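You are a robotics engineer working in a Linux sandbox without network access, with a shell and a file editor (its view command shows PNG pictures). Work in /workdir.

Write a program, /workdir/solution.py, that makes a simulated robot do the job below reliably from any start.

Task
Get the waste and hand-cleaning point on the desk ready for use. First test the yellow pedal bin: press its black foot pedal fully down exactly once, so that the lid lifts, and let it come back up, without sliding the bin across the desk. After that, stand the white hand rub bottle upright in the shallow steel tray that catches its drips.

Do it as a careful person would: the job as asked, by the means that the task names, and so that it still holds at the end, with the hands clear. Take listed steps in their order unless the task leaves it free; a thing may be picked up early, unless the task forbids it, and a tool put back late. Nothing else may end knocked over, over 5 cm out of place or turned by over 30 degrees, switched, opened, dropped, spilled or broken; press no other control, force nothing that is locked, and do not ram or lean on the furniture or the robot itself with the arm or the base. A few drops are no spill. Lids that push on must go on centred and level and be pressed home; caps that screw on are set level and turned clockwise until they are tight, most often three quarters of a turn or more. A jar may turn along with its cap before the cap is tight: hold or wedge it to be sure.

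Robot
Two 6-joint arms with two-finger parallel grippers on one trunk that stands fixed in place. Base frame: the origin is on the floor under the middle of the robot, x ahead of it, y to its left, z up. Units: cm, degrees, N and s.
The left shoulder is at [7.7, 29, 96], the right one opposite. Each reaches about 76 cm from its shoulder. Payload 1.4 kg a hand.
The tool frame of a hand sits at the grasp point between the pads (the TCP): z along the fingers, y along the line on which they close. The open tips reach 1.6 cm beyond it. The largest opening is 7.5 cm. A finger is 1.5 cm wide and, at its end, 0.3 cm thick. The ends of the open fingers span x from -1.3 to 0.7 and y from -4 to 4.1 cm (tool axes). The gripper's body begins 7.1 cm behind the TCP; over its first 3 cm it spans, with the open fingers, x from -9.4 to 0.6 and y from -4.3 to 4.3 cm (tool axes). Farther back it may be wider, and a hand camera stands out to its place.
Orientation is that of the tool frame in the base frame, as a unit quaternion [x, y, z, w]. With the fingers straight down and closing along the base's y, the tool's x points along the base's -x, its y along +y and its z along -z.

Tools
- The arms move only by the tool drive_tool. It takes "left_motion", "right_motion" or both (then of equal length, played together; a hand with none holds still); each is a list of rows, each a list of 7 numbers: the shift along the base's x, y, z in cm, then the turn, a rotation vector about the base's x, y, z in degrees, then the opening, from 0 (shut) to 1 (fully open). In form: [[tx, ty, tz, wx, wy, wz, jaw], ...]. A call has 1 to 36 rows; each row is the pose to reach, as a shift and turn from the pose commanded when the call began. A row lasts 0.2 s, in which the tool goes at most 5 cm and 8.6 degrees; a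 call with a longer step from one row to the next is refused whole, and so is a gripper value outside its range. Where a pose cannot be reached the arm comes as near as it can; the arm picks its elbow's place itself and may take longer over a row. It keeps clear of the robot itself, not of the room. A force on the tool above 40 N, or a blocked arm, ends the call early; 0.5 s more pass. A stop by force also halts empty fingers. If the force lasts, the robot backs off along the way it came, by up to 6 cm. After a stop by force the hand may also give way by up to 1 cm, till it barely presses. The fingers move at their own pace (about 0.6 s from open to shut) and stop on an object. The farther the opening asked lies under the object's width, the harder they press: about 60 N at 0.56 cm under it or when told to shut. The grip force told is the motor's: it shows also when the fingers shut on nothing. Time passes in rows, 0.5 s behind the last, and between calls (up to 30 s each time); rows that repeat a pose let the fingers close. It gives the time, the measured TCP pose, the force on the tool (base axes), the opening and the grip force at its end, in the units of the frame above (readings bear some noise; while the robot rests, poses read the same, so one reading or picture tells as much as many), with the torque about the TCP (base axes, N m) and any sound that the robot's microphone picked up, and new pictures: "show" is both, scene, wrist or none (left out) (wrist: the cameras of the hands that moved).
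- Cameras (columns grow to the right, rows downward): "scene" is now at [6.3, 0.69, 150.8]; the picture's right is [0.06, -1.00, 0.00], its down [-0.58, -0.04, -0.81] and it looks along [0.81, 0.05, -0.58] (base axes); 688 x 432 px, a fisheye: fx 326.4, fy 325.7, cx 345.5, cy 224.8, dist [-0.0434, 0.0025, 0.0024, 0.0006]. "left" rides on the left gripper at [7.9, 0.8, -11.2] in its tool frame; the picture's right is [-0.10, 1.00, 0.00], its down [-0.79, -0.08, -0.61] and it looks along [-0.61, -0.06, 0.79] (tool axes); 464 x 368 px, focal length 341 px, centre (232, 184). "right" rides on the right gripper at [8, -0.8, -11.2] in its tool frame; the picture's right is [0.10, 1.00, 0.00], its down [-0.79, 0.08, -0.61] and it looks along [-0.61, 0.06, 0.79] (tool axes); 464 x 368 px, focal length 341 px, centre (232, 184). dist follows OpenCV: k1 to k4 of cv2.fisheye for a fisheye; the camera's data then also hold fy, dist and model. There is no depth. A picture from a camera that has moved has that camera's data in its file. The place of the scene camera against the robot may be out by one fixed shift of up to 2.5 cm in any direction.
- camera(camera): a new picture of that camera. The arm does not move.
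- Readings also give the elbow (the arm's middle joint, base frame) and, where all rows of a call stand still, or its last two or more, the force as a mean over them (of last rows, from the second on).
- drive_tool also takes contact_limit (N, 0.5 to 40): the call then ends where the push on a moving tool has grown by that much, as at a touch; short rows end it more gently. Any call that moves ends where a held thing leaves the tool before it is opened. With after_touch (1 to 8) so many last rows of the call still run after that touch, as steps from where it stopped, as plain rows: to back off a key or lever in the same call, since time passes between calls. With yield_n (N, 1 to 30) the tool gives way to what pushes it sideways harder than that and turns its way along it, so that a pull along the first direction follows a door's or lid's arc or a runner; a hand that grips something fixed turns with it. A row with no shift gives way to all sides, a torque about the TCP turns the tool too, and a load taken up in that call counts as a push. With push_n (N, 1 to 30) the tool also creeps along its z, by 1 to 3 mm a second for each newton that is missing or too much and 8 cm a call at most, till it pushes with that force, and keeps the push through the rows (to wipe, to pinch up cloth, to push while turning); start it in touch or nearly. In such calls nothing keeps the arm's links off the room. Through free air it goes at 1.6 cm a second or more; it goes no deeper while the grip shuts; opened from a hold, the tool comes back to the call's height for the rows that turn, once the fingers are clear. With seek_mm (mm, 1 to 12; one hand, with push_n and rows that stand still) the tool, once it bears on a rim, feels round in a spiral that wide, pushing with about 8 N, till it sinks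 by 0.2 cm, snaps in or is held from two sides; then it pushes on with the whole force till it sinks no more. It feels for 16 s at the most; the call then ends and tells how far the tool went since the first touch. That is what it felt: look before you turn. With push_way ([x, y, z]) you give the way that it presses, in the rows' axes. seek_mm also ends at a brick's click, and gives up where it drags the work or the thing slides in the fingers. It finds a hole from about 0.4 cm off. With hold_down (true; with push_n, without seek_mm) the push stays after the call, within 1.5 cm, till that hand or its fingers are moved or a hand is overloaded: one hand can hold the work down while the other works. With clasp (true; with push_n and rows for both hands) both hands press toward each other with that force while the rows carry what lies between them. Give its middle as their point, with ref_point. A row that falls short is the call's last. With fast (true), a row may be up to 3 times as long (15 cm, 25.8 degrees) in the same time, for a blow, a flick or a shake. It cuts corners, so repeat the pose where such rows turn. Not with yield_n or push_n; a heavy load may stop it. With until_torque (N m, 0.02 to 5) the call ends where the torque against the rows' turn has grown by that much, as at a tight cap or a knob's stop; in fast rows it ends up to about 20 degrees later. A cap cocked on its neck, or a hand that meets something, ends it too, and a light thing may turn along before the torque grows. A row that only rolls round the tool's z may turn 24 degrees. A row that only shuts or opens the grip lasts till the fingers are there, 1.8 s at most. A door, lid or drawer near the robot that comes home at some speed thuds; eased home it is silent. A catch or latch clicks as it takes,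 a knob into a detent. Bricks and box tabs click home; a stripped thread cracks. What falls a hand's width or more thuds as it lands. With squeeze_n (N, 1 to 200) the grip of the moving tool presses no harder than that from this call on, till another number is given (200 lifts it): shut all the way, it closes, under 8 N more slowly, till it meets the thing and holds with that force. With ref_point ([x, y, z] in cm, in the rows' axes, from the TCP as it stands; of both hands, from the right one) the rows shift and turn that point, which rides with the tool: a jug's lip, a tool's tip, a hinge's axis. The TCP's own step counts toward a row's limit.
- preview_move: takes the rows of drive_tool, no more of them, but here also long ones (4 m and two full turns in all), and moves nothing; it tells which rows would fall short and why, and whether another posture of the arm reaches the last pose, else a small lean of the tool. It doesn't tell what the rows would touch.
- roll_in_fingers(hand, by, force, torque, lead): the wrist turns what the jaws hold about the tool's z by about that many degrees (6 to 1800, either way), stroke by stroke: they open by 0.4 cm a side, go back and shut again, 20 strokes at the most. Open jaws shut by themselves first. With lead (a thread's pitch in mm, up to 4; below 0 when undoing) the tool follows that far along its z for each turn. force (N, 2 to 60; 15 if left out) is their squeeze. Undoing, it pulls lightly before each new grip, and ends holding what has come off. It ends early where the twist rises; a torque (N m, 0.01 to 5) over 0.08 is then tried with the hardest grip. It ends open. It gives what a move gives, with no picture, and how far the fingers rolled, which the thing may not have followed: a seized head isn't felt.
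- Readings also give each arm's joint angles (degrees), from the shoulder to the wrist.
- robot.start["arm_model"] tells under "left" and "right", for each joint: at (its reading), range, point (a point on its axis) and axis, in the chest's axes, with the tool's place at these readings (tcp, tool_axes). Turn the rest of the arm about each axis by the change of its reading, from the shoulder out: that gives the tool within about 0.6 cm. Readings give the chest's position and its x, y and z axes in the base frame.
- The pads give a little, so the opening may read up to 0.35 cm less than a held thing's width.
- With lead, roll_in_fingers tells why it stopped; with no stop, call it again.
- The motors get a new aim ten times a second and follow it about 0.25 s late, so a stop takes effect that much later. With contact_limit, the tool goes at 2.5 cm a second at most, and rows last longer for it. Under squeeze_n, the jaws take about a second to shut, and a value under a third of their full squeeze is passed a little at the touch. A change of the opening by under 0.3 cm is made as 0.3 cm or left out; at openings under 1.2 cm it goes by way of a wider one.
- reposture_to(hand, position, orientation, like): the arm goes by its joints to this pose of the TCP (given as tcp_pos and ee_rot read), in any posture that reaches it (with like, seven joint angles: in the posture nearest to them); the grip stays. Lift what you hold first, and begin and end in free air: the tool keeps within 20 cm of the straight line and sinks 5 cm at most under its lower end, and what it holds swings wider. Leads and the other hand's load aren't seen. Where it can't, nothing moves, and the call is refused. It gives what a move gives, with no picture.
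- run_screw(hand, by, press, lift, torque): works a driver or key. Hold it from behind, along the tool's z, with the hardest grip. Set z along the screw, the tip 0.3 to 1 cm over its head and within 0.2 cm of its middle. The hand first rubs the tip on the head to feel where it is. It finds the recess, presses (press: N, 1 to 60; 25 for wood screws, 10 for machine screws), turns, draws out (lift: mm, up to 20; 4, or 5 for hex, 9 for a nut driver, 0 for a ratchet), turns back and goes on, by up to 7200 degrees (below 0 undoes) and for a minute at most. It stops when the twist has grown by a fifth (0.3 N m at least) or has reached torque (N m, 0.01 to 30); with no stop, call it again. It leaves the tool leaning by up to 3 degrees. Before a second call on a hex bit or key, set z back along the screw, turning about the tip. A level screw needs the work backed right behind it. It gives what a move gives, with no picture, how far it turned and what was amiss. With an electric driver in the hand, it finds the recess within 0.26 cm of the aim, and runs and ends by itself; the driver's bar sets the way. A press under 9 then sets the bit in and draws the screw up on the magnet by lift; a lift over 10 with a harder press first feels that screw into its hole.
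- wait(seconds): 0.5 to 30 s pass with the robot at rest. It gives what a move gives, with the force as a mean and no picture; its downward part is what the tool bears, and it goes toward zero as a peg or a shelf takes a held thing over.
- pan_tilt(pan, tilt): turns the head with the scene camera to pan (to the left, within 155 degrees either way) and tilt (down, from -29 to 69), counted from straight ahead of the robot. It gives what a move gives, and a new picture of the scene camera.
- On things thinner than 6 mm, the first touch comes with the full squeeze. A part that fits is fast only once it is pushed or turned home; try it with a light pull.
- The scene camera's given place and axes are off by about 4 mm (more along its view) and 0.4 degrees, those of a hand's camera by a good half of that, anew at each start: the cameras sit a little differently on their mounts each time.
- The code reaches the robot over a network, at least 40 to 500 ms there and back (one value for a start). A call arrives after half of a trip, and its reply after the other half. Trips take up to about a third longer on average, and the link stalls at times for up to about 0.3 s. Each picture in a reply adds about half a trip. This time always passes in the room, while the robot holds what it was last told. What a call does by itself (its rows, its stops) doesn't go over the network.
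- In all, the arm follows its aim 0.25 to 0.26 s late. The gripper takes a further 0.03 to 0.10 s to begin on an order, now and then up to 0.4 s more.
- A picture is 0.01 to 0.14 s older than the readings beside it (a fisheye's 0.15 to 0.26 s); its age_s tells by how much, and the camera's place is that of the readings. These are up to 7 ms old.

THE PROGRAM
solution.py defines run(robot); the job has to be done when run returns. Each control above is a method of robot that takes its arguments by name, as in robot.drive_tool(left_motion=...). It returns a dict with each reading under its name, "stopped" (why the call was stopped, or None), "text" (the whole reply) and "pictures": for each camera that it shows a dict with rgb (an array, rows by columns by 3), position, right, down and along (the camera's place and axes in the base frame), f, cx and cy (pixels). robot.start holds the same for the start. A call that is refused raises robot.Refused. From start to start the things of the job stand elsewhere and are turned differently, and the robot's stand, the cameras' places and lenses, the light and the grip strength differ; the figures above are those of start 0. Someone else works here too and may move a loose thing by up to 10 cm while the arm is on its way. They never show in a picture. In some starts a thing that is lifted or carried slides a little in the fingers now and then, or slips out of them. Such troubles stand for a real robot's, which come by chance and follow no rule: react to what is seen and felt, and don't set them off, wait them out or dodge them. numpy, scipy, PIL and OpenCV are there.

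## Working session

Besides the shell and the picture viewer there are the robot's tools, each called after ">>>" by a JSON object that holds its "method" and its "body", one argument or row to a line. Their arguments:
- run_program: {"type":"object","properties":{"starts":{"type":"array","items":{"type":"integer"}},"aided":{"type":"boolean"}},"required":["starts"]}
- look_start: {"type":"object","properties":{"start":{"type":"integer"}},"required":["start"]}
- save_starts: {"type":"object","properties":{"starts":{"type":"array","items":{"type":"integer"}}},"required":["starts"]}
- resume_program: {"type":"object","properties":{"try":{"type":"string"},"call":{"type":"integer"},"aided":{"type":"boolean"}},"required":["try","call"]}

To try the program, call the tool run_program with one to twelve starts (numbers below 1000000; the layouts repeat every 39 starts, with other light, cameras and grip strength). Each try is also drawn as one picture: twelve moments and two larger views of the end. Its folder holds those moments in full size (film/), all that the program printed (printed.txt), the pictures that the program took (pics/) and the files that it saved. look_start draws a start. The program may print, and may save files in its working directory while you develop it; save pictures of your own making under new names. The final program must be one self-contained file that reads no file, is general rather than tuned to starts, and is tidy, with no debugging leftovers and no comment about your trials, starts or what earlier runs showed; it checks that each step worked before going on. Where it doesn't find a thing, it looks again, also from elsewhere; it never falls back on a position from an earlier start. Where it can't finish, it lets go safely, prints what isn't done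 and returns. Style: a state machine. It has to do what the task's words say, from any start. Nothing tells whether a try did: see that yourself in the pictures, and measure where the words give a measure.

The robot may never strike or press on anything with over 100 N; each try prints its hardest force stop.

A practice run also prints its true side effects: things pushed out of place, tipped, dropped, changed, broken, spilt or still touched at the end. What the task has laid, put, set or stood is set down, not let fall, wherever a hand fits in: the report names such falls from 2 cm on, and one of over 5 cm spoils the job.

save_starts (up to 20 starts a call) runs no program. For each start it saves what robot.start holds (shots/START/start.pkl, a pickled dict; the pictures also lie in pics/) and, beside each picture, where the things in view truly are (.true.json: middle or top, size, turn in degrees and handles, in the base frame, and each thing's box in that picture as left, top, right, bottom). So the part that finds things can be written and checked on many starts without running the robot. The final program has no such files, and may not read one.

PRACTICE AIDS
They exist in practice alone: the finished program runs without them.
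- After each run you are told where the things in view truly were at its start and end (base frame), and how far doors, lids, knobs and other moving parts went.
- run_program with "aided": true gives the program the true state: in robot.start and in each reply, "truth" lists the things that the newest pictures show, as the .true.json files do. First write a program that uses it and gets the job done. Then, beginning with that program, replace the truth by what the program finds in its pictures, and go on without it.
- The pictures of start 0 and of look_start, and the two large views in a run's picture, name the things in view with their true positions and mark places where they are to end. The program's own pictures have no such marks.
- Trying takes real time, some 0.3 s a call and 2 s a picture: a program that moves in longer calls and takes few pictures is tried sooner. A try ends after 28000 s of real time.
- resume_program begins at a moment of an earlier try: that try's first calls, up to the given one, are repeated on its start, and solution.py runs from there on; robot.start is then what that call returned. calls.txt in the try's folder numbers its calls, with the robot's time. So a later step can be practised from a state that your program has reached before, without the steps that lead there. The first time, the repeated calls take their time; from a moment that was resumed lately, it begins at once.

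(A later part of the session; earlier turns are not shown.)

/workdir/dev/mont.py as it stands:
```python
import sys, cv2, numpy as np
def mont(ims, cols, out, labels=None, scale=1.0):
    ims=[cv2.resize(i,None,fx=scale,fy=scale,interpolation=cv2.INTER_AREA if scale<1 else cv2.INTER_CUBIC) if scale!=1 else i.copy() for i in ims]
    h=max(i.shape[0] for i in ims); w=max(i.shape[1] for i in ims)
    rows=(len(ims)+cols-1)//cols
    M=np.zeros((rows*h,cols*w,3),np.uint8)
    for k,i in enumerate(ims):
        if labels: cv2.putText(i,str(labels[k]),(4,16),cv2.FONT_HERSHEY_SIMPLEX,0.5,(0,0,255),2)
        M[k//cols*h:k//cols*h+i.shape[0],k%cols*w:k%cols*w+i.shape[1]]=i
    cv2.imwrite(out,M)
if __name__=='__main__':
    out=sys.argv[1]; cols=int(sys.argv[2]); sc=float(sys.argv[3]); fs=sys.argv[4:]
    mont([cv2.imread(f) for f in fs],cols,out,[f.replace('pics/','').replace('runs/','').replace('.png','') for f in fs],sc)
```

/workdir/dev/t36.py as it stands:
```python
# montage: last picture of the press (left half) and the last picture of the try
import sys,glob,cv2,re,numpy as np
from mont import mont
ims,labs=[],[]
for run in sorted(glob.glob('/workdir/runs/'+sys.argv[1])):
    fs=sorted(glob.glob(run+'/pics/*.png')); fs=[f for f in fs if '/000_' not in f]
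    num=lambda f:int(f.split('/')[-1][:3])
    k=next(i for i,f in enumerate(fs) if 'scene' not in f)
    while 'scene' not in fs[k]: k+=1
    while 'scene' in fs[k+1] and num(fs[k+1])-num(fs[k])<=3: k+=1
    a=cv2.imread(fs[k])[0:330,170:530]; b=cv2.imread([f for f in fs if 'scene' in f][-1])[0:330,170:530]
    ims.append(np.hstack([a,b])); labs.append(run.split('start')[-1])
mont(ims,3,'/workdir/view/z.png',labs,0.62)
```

>>> {"method": "run_program", "body": {
  "starts": [390052,390064,390065,390066,390067,390068,390069,390071,390072,390073,390074,390075]
}}

```text
start 390052: the program ran to its end; ended at 128 s after 78 calls; force stops 0; side effects: none; picture: runs/062_start390052/film.png
truly, at the start (base frame, cm): soiled waste bin pedal middle [55.4, -24.6, 78.9], turned to -0.0 degrees (shut 0.0, open 6.0); hand rub bottle middle [64.4, -7.0, 84.5], turned 168.0 degrees; instrument tray top [65.8, 13.2, 75.3], turned 122.0 degrees; instrument tray middle [65.8, 13.2, 75.9], turned 122.0 degrees
truly, at the end (base frame, cm): soiled waste bin pedal middle [55.4, -24.6, 78.9], turned to -0.0 degrees (shut 0.0, open 6.0); hand rub bottle middle [65.7, 13.3, 84.9], turned -173.0 degrees
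truly, parts that move: soiled waste bin pedal turns from 0 (shut) to 6 (open) degrees: -0 at the start, -0 to 6.5 on the way, -0 at the end; soiled waste bin lid turns from 0 (shut) to 94 (open) degrees: -0 at the start, -0 to 33.3 on the way, -0 at the end

start 390064: the program ran to its end; ended at 132 s after 78 calls; force stops 0; side effects: none; picture: runs/062_start390064/film.png
truly, at the start (base frame, cm): soiled waste bin pedal middle [63.5, 40.0, 78.9], turned to -0.0 degrees (shut 0.0, open 6.0); hand rub bottle middle [48.9, 42.3, 84.5], turned 0.0 degrees; instrument tray top [32.3, 56.9, 75.3], turned 127.0 degrees; instrument tray middle [32.3, 56.9, 75.9], turned 127.0 degrees
truly, at the end (base frame, cm): soiled waste bin pedal middle [63.5, 40.0, 78.9], turned to -0.0 degrees (shut 0.0, open 6.0); hand rub bottle middle [32.8, 57.1, 84.9], turned 30.0 degrees; instrument tray top [32.3, 56.9, 75.3], turned 127.0 degrees; instrument tray middle [32.3, 56.9, 75.9], turned 127.0 degrees
truly, parts that move: soiled waste bin pedal turns from 0 (shut) to 6 (open) degrees: -0 at the start, -0 to 6.5 on the way, -0 at the end; soiled waste bin lid turns from 0 (shut) to 94 (open) degrees: -0 at the start, -0 to 35.3 on the way, -0 at the end; desk phone zero key slides from 0 (shut) to 2 (open) mm: -0 at the start, -0 to -0 on the way, -0 at the end; desk phone nine key slides from 0 (shut) to 2 (open) mm: -0 at the start, -0 to -0 on the way, -0 at the end

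start 390065: the program ran to its end; ended at 130 s after 75 calls; force stops 0; side effects: none; picture: runs/062_start390065/film.png
truly, at the start (base frame, cm): soiled waste bin pedal middle [60.3, -9.2, 78.9], turned to -0.0 degrees (shut 0.0, open 6.0); hand rub bottle middle [50.5, 15.8, 84.5], turned -7.0 degrees; instrument tray middle [71.4, 17.3, 75.9], turned 147.0 degrees
truly, at the end (base frame, cm): soiled waste bin pedal middle [60.3, -9.2, 78.9], turned to -0.0 degrees (shut 0.0, open 6.0); hand rub bottle middle [71.8, 17.3, 84.9], turned -2.0 degrees; instrument tray top [71.4, 17.3, 75.3], turned 147.0 degrees
truly, parts that move: soiled waste bin pedal turns from 0 (shut) to 6 (open) degrees: -0 at the start, -0 to 6.5 on the way, -0 at the end; soiled waste bin lid turns from 0 (shut) to 94 (open) degrees: -0 at the start, -0 to 41 on the way, -0 at the end

start 390066: the program ran to its end; ended at 133 s after 78 calls; force stops 0; side effects: none; picture: runs/062_start390066/film.png
truly, at the start (base frame, cm): soiled waste bin pedal middle [62.2, -13.4, 78.9], turned to -0.0 degrees (shut 0.0, open 6.0); hand rub bottle middle [67.2, 7.0, 84.5], turned 162.0 degrees; instrument tray top [57.5, 24.3, 75.3], turned 142.0 degrees; instrument tray middle [57.5, 24.3, 75.9], turned 142.0 degrees
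truly, at the end (base frame, cm): soiled waste bin pedal middle [62.2, -13.4, 78.9], turned to -0.0 degrees (shut 0.0, open 6.0); hand rub bottle middle [57.5, 24.2, 84.9], turned 178.0 degrees
truly, parts that move: soiled waste bin pedal turns from 0 (shut) to 6 (open) degrees: -0 at the start, -0 to 6.5 on the way, -0 at the end; soiled waste bin lid turns from 0 (shut) to 94 (open) degrees: -0 at the start, -0 to 42.8 on the way, -0 at the end; desk phone nine key slides from 0 (shut) to 2 (open) mm: -0 at the start, -0 to -0 on the way, -0 at the end

start 390067: the program ran to its end; ended at 136 s after 78 calls; force stops 0; side effects: none; picture: runs/062_start390067/film.png
truly, at the start (base frame, cm): soiled waste bin pedal middle [59.6, -18.8, 78.9], turned to -0.0 degrees (shut 0.0, open 6.0); hand rub bottle middle [56.0, -11.0, 84.5], turned 150.0 degrees; instrument tray top [69.6, 21.0, 75.3], turned -94.0 degrees; instrument tray middle [69.6, 21.0, 75.9], turned -94.0 degrees
truly, at the end (base frame, cm): soiled waste bin pedal middle [59.6, -18.8, 78.9], turned to -0.0 degrees (shut 0.0, open 6.0); hand rub bottle middle [68.7, 20.3, 84.9], turned -179.0 degrees
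truly, parts that move: soiled waste bin pedal turns from 0 (shut) to 6 (open) degrees: -0 at the start, -0 to 6.5 on the way, -0 at the end; soiled waste bin lid turns from 0 (shut) to 94 (open) degrees: -0 at the start, -0 to 29.9 on the way, -0 at the end; desk phone nine key slides from 0 (shut) to 2 (open) mm: -0 at the start, -0 to -0 on the way, -0 at the end

start 390068: the program ran to its end; ended at 128 s after 79 calls; force stops 0; side effects: none; picture: runs/062_start390068/film.png
truly, at the start (base frame, cm): soiled waste bin pedal middle [50.5, -19.2, 78.9], turned to -0.0 degrees (shut 0.0, open 6.0); hand rub bottle middle [50.2, 0.3, 84.5], turned 137.0 degrees; instrument tray top [58.3, 17.4, 75.3], turned -117.0 degrees; instrument tray middle [58.3, 17.4, 75.9], turned -117.0 degrees
truly, at the end (base frame, cm): soiled waste bin pedal middle [50.5, -19.2, 78.9], turned to -0.0 degrees (shut 0.0, open 6.0); hand rub bottle middle [57.8, 17.2, 84.9], turned 161.0 degrees
truly, parts that move: soiled waste bin pedal turns from 0 (shut) to 6 (open) degrees: -0 at the start, -0 to 6.5 on the way, -0 at the end; soiled waste bin lid turns from 0 (shut) to 94 (open) degrees: -0 at the start, -0 to 31.9 on the way, -0 at the end; desk phone nine key slides from 0 (shut) to 2 (open) mm: -0 at the start, -0 to -0 on the way, -0 at the end; desk phone zero key slides from 0 (shut) to 2 (open) mm: -0 at the start, -0 to -0 on the way, -0 at the end

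start 390069: the program ran to its end; ended at 127 s after 79 calls; force stops 0; side effects: none; picture: runs/062_start390069/film.png
truly, at the start (base frame, cm): soiled waste bin pedal middle [54.7, -15.5, 78.9], turned to -0.0 degrees (shut 0.0, open 6.0); hand rub bottle middle [53.7, 4.8, 84.5], turned 108.0 degrees; instrument tray top [67.9, 11.5, 75.3], turned 81.0 degrees; instrument tray middle [67.9, 11.5, 75.9], turned 81.0 degrees
truly, at the end (base frame, cm): soiled waste bin pedal middle [54.7, -15.5, 78.9], turned to -0.0 degrees (shut 0.0, open 6.0); hand rub bottle middle [68.1, 11.8, 84.9], turned 121.0 degrees; instrument tray top [67.9, 11.5, 75.3], turned 81.0 degrees
truly, parts that move: soiled waste bin pedal turns from 0 (shut) to 6 (open) degrees: -0 at the start, -0 to 6.5 on the way, -0 at the end; soiled waste bin lid turns from 0 (shut) to 94 (open) degrees: -0 at the start, -0 to 42.1 on the way, -0 at the end; desk phone nine key slides from 0 (shut) to 2 (open) mm: -0 at the start, -0 to -0 on the way, -0 at the end

start 390071: the program ran to its end; ended at 123 s after 78 calls; force stops 0; side effects: none; picture: runs/062_start390071/film.png
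truly, at the start (base frame, cm): soiled waste bin pedal middle [65.5, -6.8, 78.9], turned to -0.0 degrees (shut 0.0, open 6.0); hand rub bottle middle [64.0, 17.2, 84.5], turned 76.0 degrees; instrument tray middle [65.2, 38.8, 75.9], turned -147.0 degrees
truly, at the end (base frame, cm): soiled waste bin pedal middle [65.5, -6.8, 78.9], turned to -0.0 degrees (shut 0.0, open 6.0); hand rub bottle middle [65.5, 38.3, 84.9], turned 86.0 degrees; instrument tray top [65.2, 38.8, 75.3], turned -147.0 degrees
truly, parts that move: soiled waste bin pedal turns from 0 (shut) to 6 (open) degrees: -0 at the start, -0 to 6.5 on the way, -0 at the end; soiled waste bin lid turns from 0 (shut) to 94 (open) degrees: -0 at the start, -0 to 42.6 on the way, -0 at the end; desk phone zero key slides from 0 (shut) to 2 (open) mm: -0 at the start, -0 to -0 on the way, -0 at the end; desk phone nine key slides from 0 (shut) to 2 (open) mm: -0 at the start, -0 to -0 on the way, -0 at the end; cove light switch turns from -9 (shut) to 9 (open) degrees: 9 at the start, 9 to 9 on the way, 9 at the end; wall spot switch turns from -9 (shut) to 9 (open) degrees: 9 at the start, 9 to 9 on the way, 9 at the end

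start 390072: the program ran to its end; ended at 130 s after 81 calls; force stops 0; side effects: none; picture: runs/062_start390072/film.png
truly, at the start (base frame, cm): soiled waste bin pedal middle [33.9, -64.0, 78.9], turned to -0.0 degrees (shut 0.0, open 6.0); hand rub bottle middle [33.9, -54.0, 84.5], turned 59.0 degrees; instrument tray top [59.7, -34.7, 75.3], turned 78.0 degrees; soiled waste bin middle [44.0, -75.1, 92.2], turned -138.0 degrees; soiled waste bin lid middle [43.9, -75.0, 111.3], turned to -0.0 degrees (shut 0.0, open 94.0); treatment plan sheet middle [11.9, -87.4, 75.0], its own corners [[-6.3, -86.4, 75.0], [5.0, -104.2, 75.1], [30.1, -88.3, 75.1], [18.9, -70.6, 75.0]], 100% lying open
truly, at the end (base frame, cm): soiled waste bin pedal middle [33.9, -64.0, 78.9], turned to -0.0 degrees (shut 0.0, open 6.0); hand rub bottle middle [59.7, -35.1, 84.9], turned 96.0 degrees; instrument tray top [59.7, -34.7, 75.3], turned 78.0 degrees; treatment plan sheet middle [11.9, -87.4, 75.0], its own corners [[-6.3, -86.4, 75.0], [5.0, -104.2, 75.1], [30.1, -88.3, 75.1], [18.9, -70.6, 75.0]], 100% lying open
truly, parts that move: soiled waste bin pedal turns from 0 (shut) to 6 (open) degrees: -0 at the start, -0 to 6.5 on the way, -0 at the end; soiled waste bin lid turns from 0 (shut) to 94 (open) degrees: -0 at the start, -0 to 27.6 on the way, -0 at the end; desk phone zero key slides from 0 (shut) to 2 (open) mm: -0 at the start, -0 to -0 on the way, -0 at the end; desk phone nine key slides from 0 (shut) to 2 (open) mm: -0 at the start, -0 to -0 on the way, -0 at the end

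start 390073: the program ran to its end; ended at 140 s after 78 calls; force stops 0; side effects: none; picture: runs/062_start390073/film.png
truly, at the start (base frame, cm): soiled waste bin pedal middle [56.1, -23.3, 78.9], turned to -0.0 degrees (shut 0.0, open 6.0); hand rub bottle middle [61.7, -1.2, 84.5], turned 128.0 degrees; instrument tray top [67.3, 15.6, 75.3], turned 154.0 degrees; instrument tray middle [67.3, 15.6, 75.9], turned 154.0 degrees
truly, at the end (base frame, cm): soiled waste bin pedal middle [56.1, -23.3, 78.9], turned to -0.0 degrees (shut 0.0, open 6.0); hand rub bottle middle [67.7, 15.6, 84.9], turned 144.0 degrees; instrument tray top [67.3, 15.6, 75.3], turned 154.0 degrees
truly, parts that move: soiled waste bin pedal turns from 0 (shut) to 6 (open) degrees: -0 at the start, -0 to 6.5 on the way, -0 at the end; soiled waste bin lid turns from 0 (shut) to 94 (open) degrees: -0 at the start, -0 to 19.7 on the way, -0 at the end; desk phone nine key slides from 0 (shut) to 2 (open) mm: -0 at the start, -0 to -0 on the way, -0 at the end

start 390074: the program ran to its end; ended at 128 s after 83 calls; force stops 0; side effects: none; picture: runs/062_start390074/film.png
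truly, at the start (base frame, cm): soiled waste bin pedal middle [57.2, -16.1, 78.9], turned to -0.0 degrees (shut 0.0, open 6.0); hand rub bottle middle [66.4, 2.6, 84.5], turned 57.0 degrees; instrument tray top [56.1, 21.0, 75.3], turned -88.0 degrees; instrument tray middle [56.1, 21.0, 75.9], turned -88.0 degrees
truly, at the end (base frame, cm): soiled waste bin pedal middle [57.2, -16.1, 78.9], turned to -0.0 degrees (shut 0.0, open 6.0); hand rub bottle middle [56.0, 20.9, 84.9], turned 70.0 degrees
truly, parts that move: soiled waste bin pedal turns from 0 (shut) to 6 (open) degrees: -0 at the start, -0 to 6.5 on the way, -0 at the end; soiled waste bin lid turns from 0 (shut) to 94 (open) degrees: -0 at the start, -0 to 25.1 on the way, -0 at the end; desk phone zero key slides from 0 (shut) to 2 (open) mm: -0 at the start, -0 to -0 on the way, -0 at the end; desk phone nine key slides from 0 (shut) to 2 (open) mm: -0 at the start, -0 to -0 on the way, -0 at the end

start 390075: the program ran to its end; ended at 135 s after 74 calls; force stops 0; side effects: none; picture: runs/062_start390075/film.png
truly, at the start (base frame, cm): soiled waste bin pedal middle [58.0, -9.0, 78.9], turned to -0.0 degrees (shut 0.0, open 6.0); hand rub bottle middle [52.7, 15.1, 84.5], turned 174.0 degrees; instrument tray top [69.2, 14.2, 75.3], turned 1.0 degrees; instrument tray middle [69.2, 14.2, 75.9], turned 1.0 degrees
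truly, at the end (base frame, cm): soiled waste bin pedal middle [58.0, -9.0, 78.9], turned to -0.0 degrees (shut 0.0, open 6.0); hand rub bottle middle [69.2, 14.0, 84.9], turned 170.0 degrees
truly, parts that move: soiled waste bin pedal turns from 0 (shut) to 6 (open) degrees: -0 at the start, -0 to 6.5 on the way, -0 at the end; soiled waste bin lid turns from 0 (shut) to 94 (open) degrees: -0 at the start, -0 to 33.6 on the way, -0 at the end; desk phone zero key slides from 0 (shut) to 2 (open) mm: -0 at the start, -0 to -0 on the way, -0 at the end; desk phone nine key slides from 0 (shut) to 2 (open) mm: -0 at the start, -0 to -0 on the way, -0 at the end
```

```bash
cd /workdir; python3 dev/t36.py '062_*' && cp view/z.png view/z062.png
```

```text
(no output)
```

>>> {"method": "run_program", "body": {
  "starts": [390076,390077,390078,390079,390080,390081,390082,390083,390089,390091,390102,390109]
}}

```text
start 390076: the program ran to its end; ended at 164 s after 99 calls; force stops 0; side effects: none; picture: runs/063_start390076/film.png
truly, at the start (base frame, cm): soiled waste bin pedal middle [70.2, -24.9, 78.9], turned to -0.0 degrees (shut 0.0, open 6.0); hand rub bottle middle [53.8, -3.0, 84.5], turned 79.0 degrees; instrument tray top [69.2, -0.4, 75.3], turned 88.0 degrees; instrument tray middle [69.2, -0.4, 75.9], turned 88.0 degrees
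truly, at the end (base frame, cm): soiled waste bin pedal middle [70.2, -24.9, 78.9], turned to -0.0 degrees (shut 0.0, open 6.0); hand rub bottle middle [69.3, 0.4, 84.9], turned 78.0 degrees; instrument tray top [69.2, -0.4, 75.3], turned 88.0 degrees
truly, parts that move: soiled waste bin pedal turns from 0 (shut) to 6 (open) degrees: -0 at the start, -0 to 6.5 on the way, -0 at the end; soiled waste bin lid turns from 0 (shut) to 94 (open) degrees: -0 at the start, -0 to 41.9 on the way, -0 at the end
LIFT_BOTTLE: the right arm stopped: stopped in row 5 (right hand): the held thing left the tool; the commanded pose is now the measured one

start 390077: the program ran to its end; ended at 132 s after 80 calls; force stops 0; side effects: none; picture: runs/063_start390077/film.png
truly, at the start (base frame, cm): soiled waste bin pedal middle [50.7, -24.2, 78.9], turned to -0.0 degrees (shut 0.0, open 6.0); hand rub bottle middle [59.5, -5.7, 84.5], turned -38.0 degrees; instrument tray top [53.4, 20.0, 75.3], turned -108.0 degrees; instrument tray middle [53.4, 20.0, 75.9], turned -108.0 degrees; treatment plan sheet middle [67.2, -57.1, 75.0], its own corners [[53.6, -69.2, 75.0], [74.1, -73.9, 75.1], [80.8, -45.0, 75.1], [60.3, -40.3, 75.0]], 100% lying open; safety glasses middle [56.5, -83.0, 77.0], turned 107.0 degrees
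truly, at the end (base frame, cm): soiled waste bin pedal middle [50.7, -24.2, 78.9], turned to -0.0 degrees (shut 0.0, open 6.0); hand rub bottle middle [53.9, 20.1, 84.9], turned -16.0 degrees; instrument tray top [53.4, 20.0, 75.3], turned -108.0 degrees
truly, parts that move: soiled waste bin pedal turns from 0 (shut) to 6 (open) degrees: -0 at the start, -0 to 6.5 on the way, -0 at the end; soiled waste bin lid turns from 0 (shut) to 94 (open) degrees: -0 at the start, -0 to 26.4 on the way, -0 at the end

start 390078: the program ran to its end; ended at 147 s after 80 calls; force stops 0; side effects: none; picture: runs/063_start390078/film.png
truly, at the start (base frame, cm): soiled waste bin pedal middle [73.6, -9.7, 78.9], turned to -0.0 degrees (shut 0.0, open 6.0); hand rub bottle middle [66.0, 3.1, 84.5], turned 83.0 degrees; instrument tray top [69.9, 28.9, 75.3], turned 12.0 degrees; instrument tray middle [69.9, 28.9, 75.9], turned 12.0 degrees
truly, at the end (base frame, cm): soiled waste bin pedal middle [73.6, -9.7, 78.9], turned to -0.0 degrees (shut 0.0, open 6.0); hand rub bottle middle [70.1, 29.2, 84.9], turned 105.0 degrees; instrument tray top [69.9, 28.9, 75.3], turned 12.0 degrees
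truly, parts that move: soiled waste bin pedal turns from 0 (shut) to 6 (open) degrees: -0 at the start, -0 to 6.5 on the way, -0 at the end; soiled waste bin lid turns from 0 (shut) to 94 (open) degrees: -0 at the start, -0 to 32.6 on the way, -0 at the end

start 390079: the program ran to its end; ended at 117 s after 79 calls; force stops 0; side effects: none; picture: runs/063_start390079/film.png
truly, at the start (base frame, cm): soiled waste bin pedal middle [63.7, -17.8, 78.9], turned to -0.0 degrees (shut 0.0, open 6.0); hand rub bottle middle [59.2, 4.9, 84.5], turned 99.0 degrees; instrument tray top [53.6, 19.1, 75.3], turned 174.0 degrees; instrument tray middle [53.6, 19.1, 75.9], turned 174.0 degrees
truly, at the end (base frame, cm): soiled waste bin pedal middle [63.7, -17.8, 78.9], turned to -0.0 degrees (shut 0.0, open 6.0); hand rub bottle middle [53.8, 18.9, 84.9], turned 113.0 degrees
truly, parts that move: soiled waste bin pedal turns from 0 (shut) to 6 (open) degrees: -0 at the start, -0 to 6.5 on the way, -0 at the end; soiled waste bin lid turns from 0 (shut) to 94 (open) degrees: -0 at the start, -0 to 21.8 on the way, -0 at the end; desk phone zero key slides from 0 (shut) to 2 (open) mm: -0 at the start, -0 to -0 on the way, -0 at the end; desk phone nine key slides from 0 (shut) to 2 (open) mm: -0 at the start, -0 to -0 on the way, -0 at the end

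start 390080: the program ran to its end; ended at 206 s after 108 calls; force stops 0; side effects: none; picture: runs/063_start390080/film.png
truly, at the start (base frame, cm): soiled waste bin pedal middle [70.4, -14.6, 78.9], turned to -0.0 degrees (shut 0.0, open 6.0); hand rub bottle middle [60.9, -3.3, 84.5], turned 56.0 degrees; instrument tray top [61.8, 14.2, 75.3], turned 143.0 degrees; instrument tray middle [61.8, 14.2, 75.9], turned 143.0 degrees
truly, at the end (base frame, cm): soiled waste bin pedal middle [70.4, -14.6, 78.9], turned to -0.0 degrees (shut 0.0, open 6.0); hand rub bottle middle [62.1, 14.0, 84.9], turned 70.0 degrees
truly, parts that move: soiled waste bin pedal turns from 0 (shut) to 6 (open) degrees: -0 at the start, -0 to 6.5 on the way, -0 at the end; soiled waste bin lid turns from 0 (shut) to 94 (open) degrees: -0 at the start, -0 to 13.7 on the way, -0 at the end; desk phone nine key slides from 0 (shut) to 2 (open) mm: -0 at the start, -0 to -0 on the way, -0 at the end
CARRY_BOTTLE: the left arm stopped: stopped in row 6 (left hand): the held thing left the tool; the commanded pose is now the measured one

start 390081: the program ran to its end; ended at 121 s after 77 calls; force stops 0; side effects: none; picture: runs/063_start390081/film.png
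truly, at the start (base frame, cm): soiled waste bin pedal middle [53.9, -22.7, 78.9], turned to -0.0 degrees (shut 0.0, open 6.0); hand rub bottle middle [61.6, 1.7, 84.5], turned -110.0 degrees; instrument tray top [63.9, 15.4, 75.3], turned 0.0 degrees
truly, at the end (base frame, cm): soiled waste bin pedal middle [53.9, -22.7, 78.9], turned to -0.0 degrees (shut 0.0, open 6.0); hand rub bottle middle [64.0, 15.3, 84.9], turned -95.0 degrees
truly, parts that move: soiled waste bin pedal turns from 0 (shut) to 6 (open) degrees: -0 at the start, -0 to 6.5 on the way, -0 at the end; soiled waste bin lid turns from 0 (shut) to 94 (open) degrees: -0 at the start, -0 to 39 on the way, -0 at the end; desk phone zero key slides from 0 (shut) to 2 (open) mm: -0 at the start, -0 to -0 on the way, -0 at the end; desk phone nine key slides from 0 (shut) to 2 (open) mm: -0 at the start, -0 to -0 on the way, -0 at the end

start 390082: the program ran to its end; ended at 144 s after 79 calls; force stops 0; side effects: none; picture: runs/063_start390082/film.png
truly, at the start (base frame, cm): soiled waste bin pedal middle [64.2, -8.0, 78.9], turned to -0.0 degrees (shut 0.0, open 6.0); hand rub bottle middle [59.4, 9.3, 84.5], turned 77.0 degrees; instrument tray top [69.1, 25.5, 75.3], turned -161.0 degrees
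truly, at the end (base frame, cm): soiled waste bin pedal middle [64.2, -8.0, 78.9], turned to -0.0 degrees (shut 0.0, open 6.0); hand rub bottle middle [69.2, 24.7, 84.9], turned 96.0 degrees; instrument tray top [69.1, 25.5, 75.3], turned -161.0 degrees
truly, parts that move: soiled waste bin pedal turns from 0 (shut) to 6 (open) degrees: -0 at the start, -0 to 6.5 on the way, -0 at the end; soiled waste bin lid turns from 0 (shut) to 94 (open) degrees: -0 at the start, -0 to 32.7 on the way, -0 at the end; desk phone nine key slides from 0 (shut) to 2 (open) mm: -0 at the start, -0 to -0 on the way, -0 at the end

start 390083: the program ran to its end; ended at 124 s after 79 calls; force stops 0; side effects: none; picture: runs/063_start390083/film.png
truly, at the start (base frame, cm): soiled waste bin pedal middle [37.3, -68.6, 78.9], turned to -0.0 degrees (shut 0.0, open 6.0); hand rub bottle middle [38.7, -54.7, 84.5], turned -48.0 degrees; instrument tray top [61.2, -42.4, 75.3], turned -137.0 degrees; soiled waste bin middle [47.5, -79.6, 92.2], turned -137.0 degrees; treatment plan sheet middle [15.1, -91.7, 75.0], its own corners [[-3.1, -90.8, 75.0], [8.3, -108.5, 75.1], [33.3, -92.5, 75.1], [22.0, -74.8, 75.0]], 100% lying open; soiled waste bin lid middle [47.4, -79.5, 111.3], turned to -0.0 degrees (shut 0.0, open 94.0)
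truly, at the end (base frame, cm): soiled waste bin pedal middle [37.3, -68.6, 78.9], turned to -0.0 degrees (shut 0.0, open 6.0); hand rub bottle middle [61.4, -42.8, 84.9], turned -22.0 degrees; instrument tray top [61.2, -42.4, 75.3], turned -137.0 degrees
truly, parts that move: soiled waste bin pedal turns from 0 (shut) to 6 (open) degrees: -0 at the start, -0 to 6.5 on the way, -0 at the end; soiled waste bin lid turns from 0 (shut) to 94 (open) degrees: -0 at the start, -0 to 21.6 on the way, -0 at the end; desk phone zero key slides from 0 (shut) to 2 (open) mm: -0 at the start, -0 to -0 on the way, -0 at the end; desk phone nine key slides from 0 (shut) to 2 (open) mm: -0 at the start, -0 to -0 on the way, -0 at the end

start 390089: the program ran to its end; ended at 159 s after 77 calls; force stops 0; side effects: none; picture: runs/063_start390089/film.png
truly, at the start (base frame, cm): soiled waste bin pedal middle [68.0, -18.7, 78.9], turned to -0.0 degrees (shut 0.0, open 6.0); hand rub bottle middle [63.7, -8.0, 84.5], turned 3.0 degrees; instrument tray top [64.3, 17.0, 75.3], turned 56.0 degrees; instrument tray middle [64.3, 17.0, 75.9], turned 56.0 degrees
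truly, at the end (base frame, cm): soiled waste bin pedal middle [68.0, -18.7, 78.9], turned to -0.0 degrees (shut 0.0, open 6.0); hand rub bottle middle [64.1, 16.9, 84.9], turned 24.0 degrees
truly, parts that move: soiled waste bin pedal turns from 0 (shut) to 6 (open) degrees: -0 at the start, -0 to 6.5 on the way, -0 at the end; soiled waste bin lid turns from 0 (shut) to 94 (open) degrees: -0 at the start, -0 to 29 on the way, -0 at the end

start 390091: the program ran to its end; ended at 174 s after 82 calls; force stops 0; side effects: none; picture: runs/063_start390091/film.png
truly, at the start (base frame, cm): soiled waste bin pedal middle [55.4, -24.6, 78.9], turned to -0.0 degrees (shut 0.0, open 6.0); hand rub bottle middle [64.4, -7.0, 84.5], turned 168.0 degrees; instrument tray top [65.8, 13.2, 75.3], turned 122.0 degrees; instrument tray middle [65.8, 13.2, 75.9], turned 122.0 degrees
truly, at the end (base frame, cm): soiled waste bin pedal middle [55.4, -24.6, 78.9], turned to -0.0 degrees (shut 0.0, open 6.0); hand rub bottle middle [66.3, 13.5, 84.9], turned -173.0 degrees; instrument tray top [65.8, 13.2, 75.3], turned 122.0 degrees
truly, parts that move: soiled waste bin pedal turns from 0 (shut) to 6 (open) degrees: -0 at the start, -0 to 6.5 on the way, -0 at the end; soiled waste bin lid turns from 0 (shut) to 94 (open) degrees: -0 at the start, -0 to 32.1 on the way, -0 at the end

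start 390102: the program ran to its end; ended at 123 s after 78 calls; force stops 0; side effects: none; picture: runs/063_start390102/film.png
truly, at the start (base frame, cm): soiled waste bin pedal middle [64.4, -26.4, 78.9], turned to -0.0 degrees (shut 0.0, open 6.0); hand rub bottle middle [61.5, -12.8, 84.5], turned 35.0 degrees; instrument tray top [67.5, 11.2, 75.3], turned 177.0 degrees
truly, at the end (base frame, cm): soiled waste bin pedal middle [64.4, -26.4, 78.9], turned to -0.0 degrees (shut 0.0, open 6.0); hand rub bottle middle [67.4, 11.2, 84.9], turned 57.0 degrees
truly, parts that move: soiled waste bin pedal turns from 0 (shut) to 6 (open) degrees: -0 at the start, -0 to 6.5 on the way, -0 at the end; soiled waste bin lid turns from 0 (shut) to 94 (open) degrees: -0 at the start, -0 to 19.2 on the way, -0 at the end

start 390109: the program ran to its end; ended at 135 s after 80 calls; force stops 0; side effects: none; picture: runs/063_start390109/film.png
truly, at the start (base frame, cm): soiled waste bin pedal middle [64.3, -17.5, 78.9], turned to -0.0 degrees (shut 0.0, open 6.0); hand rub bottle middle [75.7, 0.7, 84.5], turned 154.0 degrees; instrument tray top [64.5, 25.9, 75.3], turned -45.0 degrees; instrument tray middle [64.5, 25.9, 75.9], turned -45.0 degrees
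truly, at the end (base frame, cm): soiled waste bin pedal middle [64.3, -17.5, 78.9], turned to -0.0 degrees (shut 0.0, open 6.0); hand rub bottle middle [64.7, 25.5, 84.9], turned 163.0 degrees; instrument tray top [64.5, 25.9, 75.3], turned -45.0 degrees
truly, parts that move: soiled waste bin pedal turns from 0 (shut) to 6 (open) degrees: -0 at the start, -0 to 6.5 on the way, -0 at the end; soiled waste bin lid turns from 0 (shut) to 94 (open) degrees: -0 at the start, -0 to 16.3 on the way, -0 at the end
```

```bash
cd /workdir; python3 dev/t36.py '063_*'; cmp solution.py dev/final_062.py && cmp solution.py runs/063_start390109/solution.py && echo "solution.py = tested build"; grep -n "open(\|truth\|pickle\|note(" solution.py; grep -c "print(" solution.py
```

```text
solution.py = tested build
4
```

View /workdir/view/z062.png

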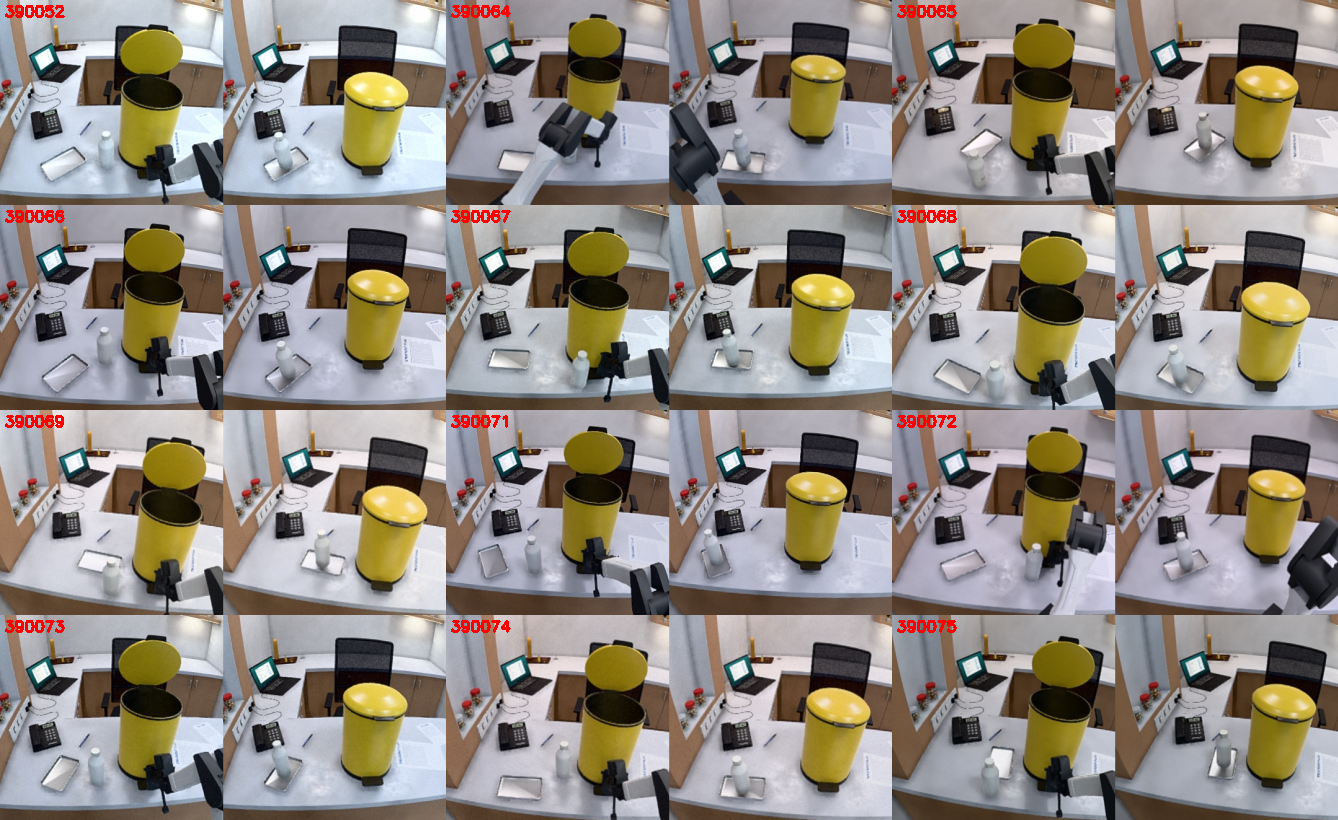

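View /workdir/view/z.png

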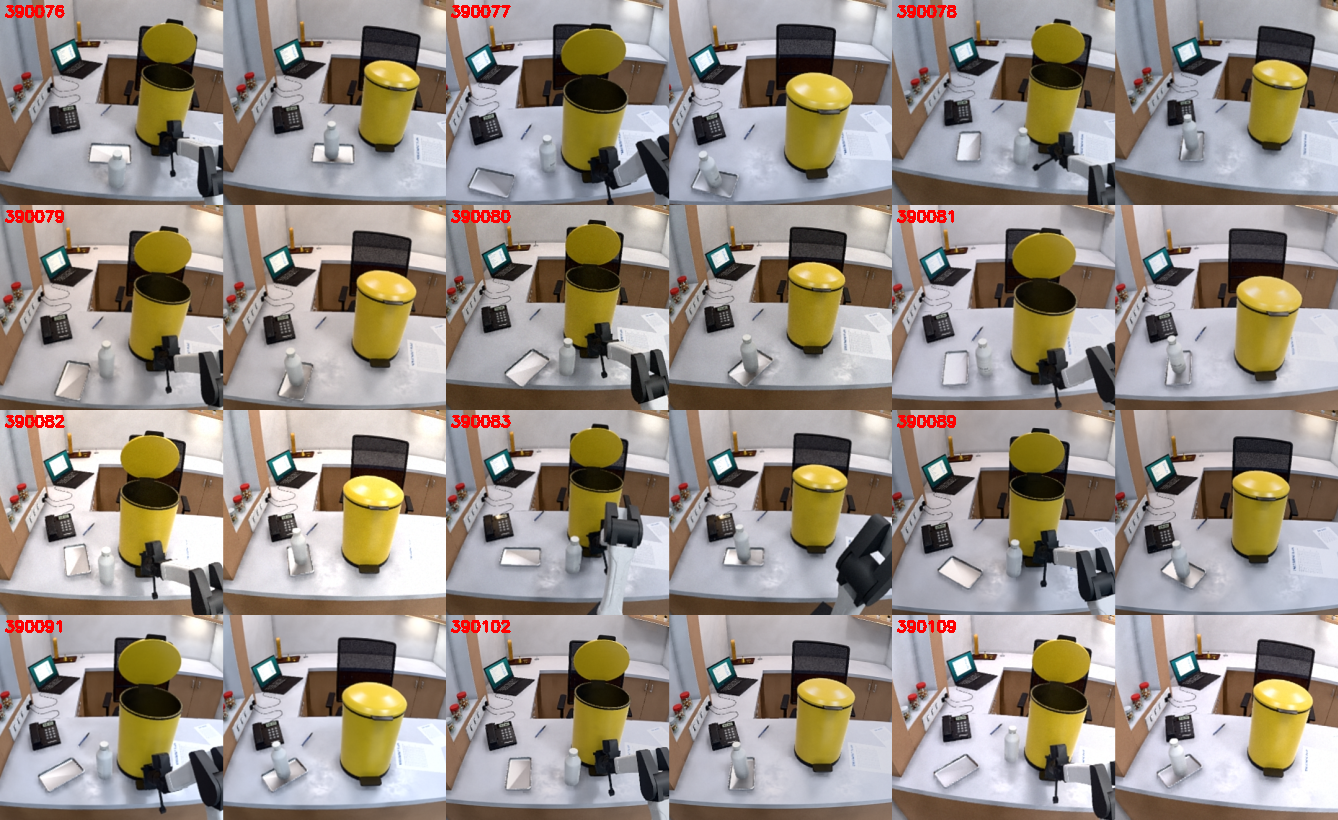

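```bash
cd /workdir/dev && cat > t82.py <<'EOF'
import os,cv2; from mont import mont
ims=[];lab=[]
for run in ('063_start390076','063_start390080'):
    d=f'../runs/{run}/pics/'; idx={int(f[:3]):f for f in sorted(os.listdir(d)) if f.endswith('png')}
    for j in [j for j in idx if j>10 and all('scene' in idx.get(j+k,'') for k in range(5)) and j-1 not in idx]:
        ims.append(cv2.imread(d+idx[j])[150:300,220:430]); lab.append(run[-6:]+' '+str(j))
mont(ims,3,'../view/z.png',lab,1.7)
EOF
python3 t82.py
```

```text
(no output)
```

View /workdir/view/z.png

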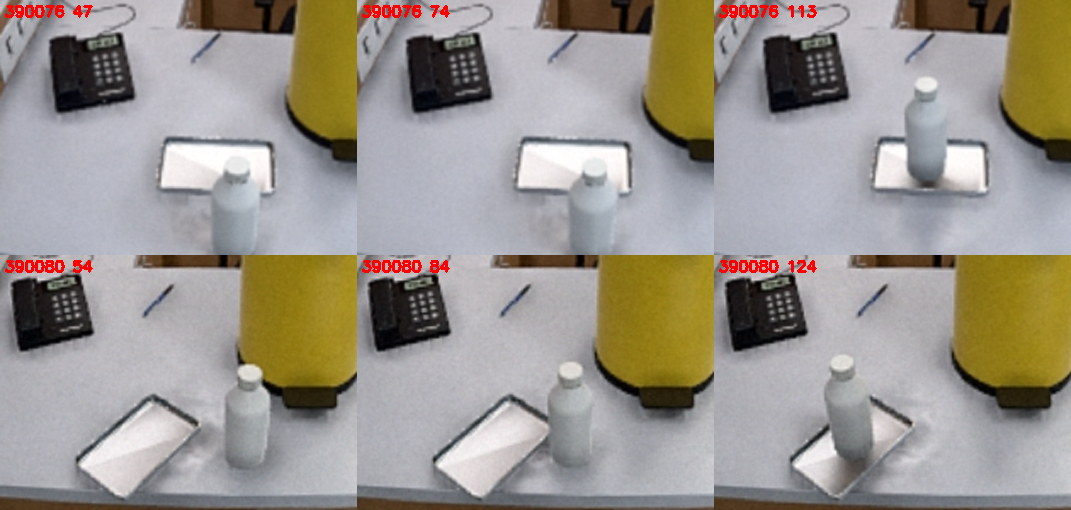

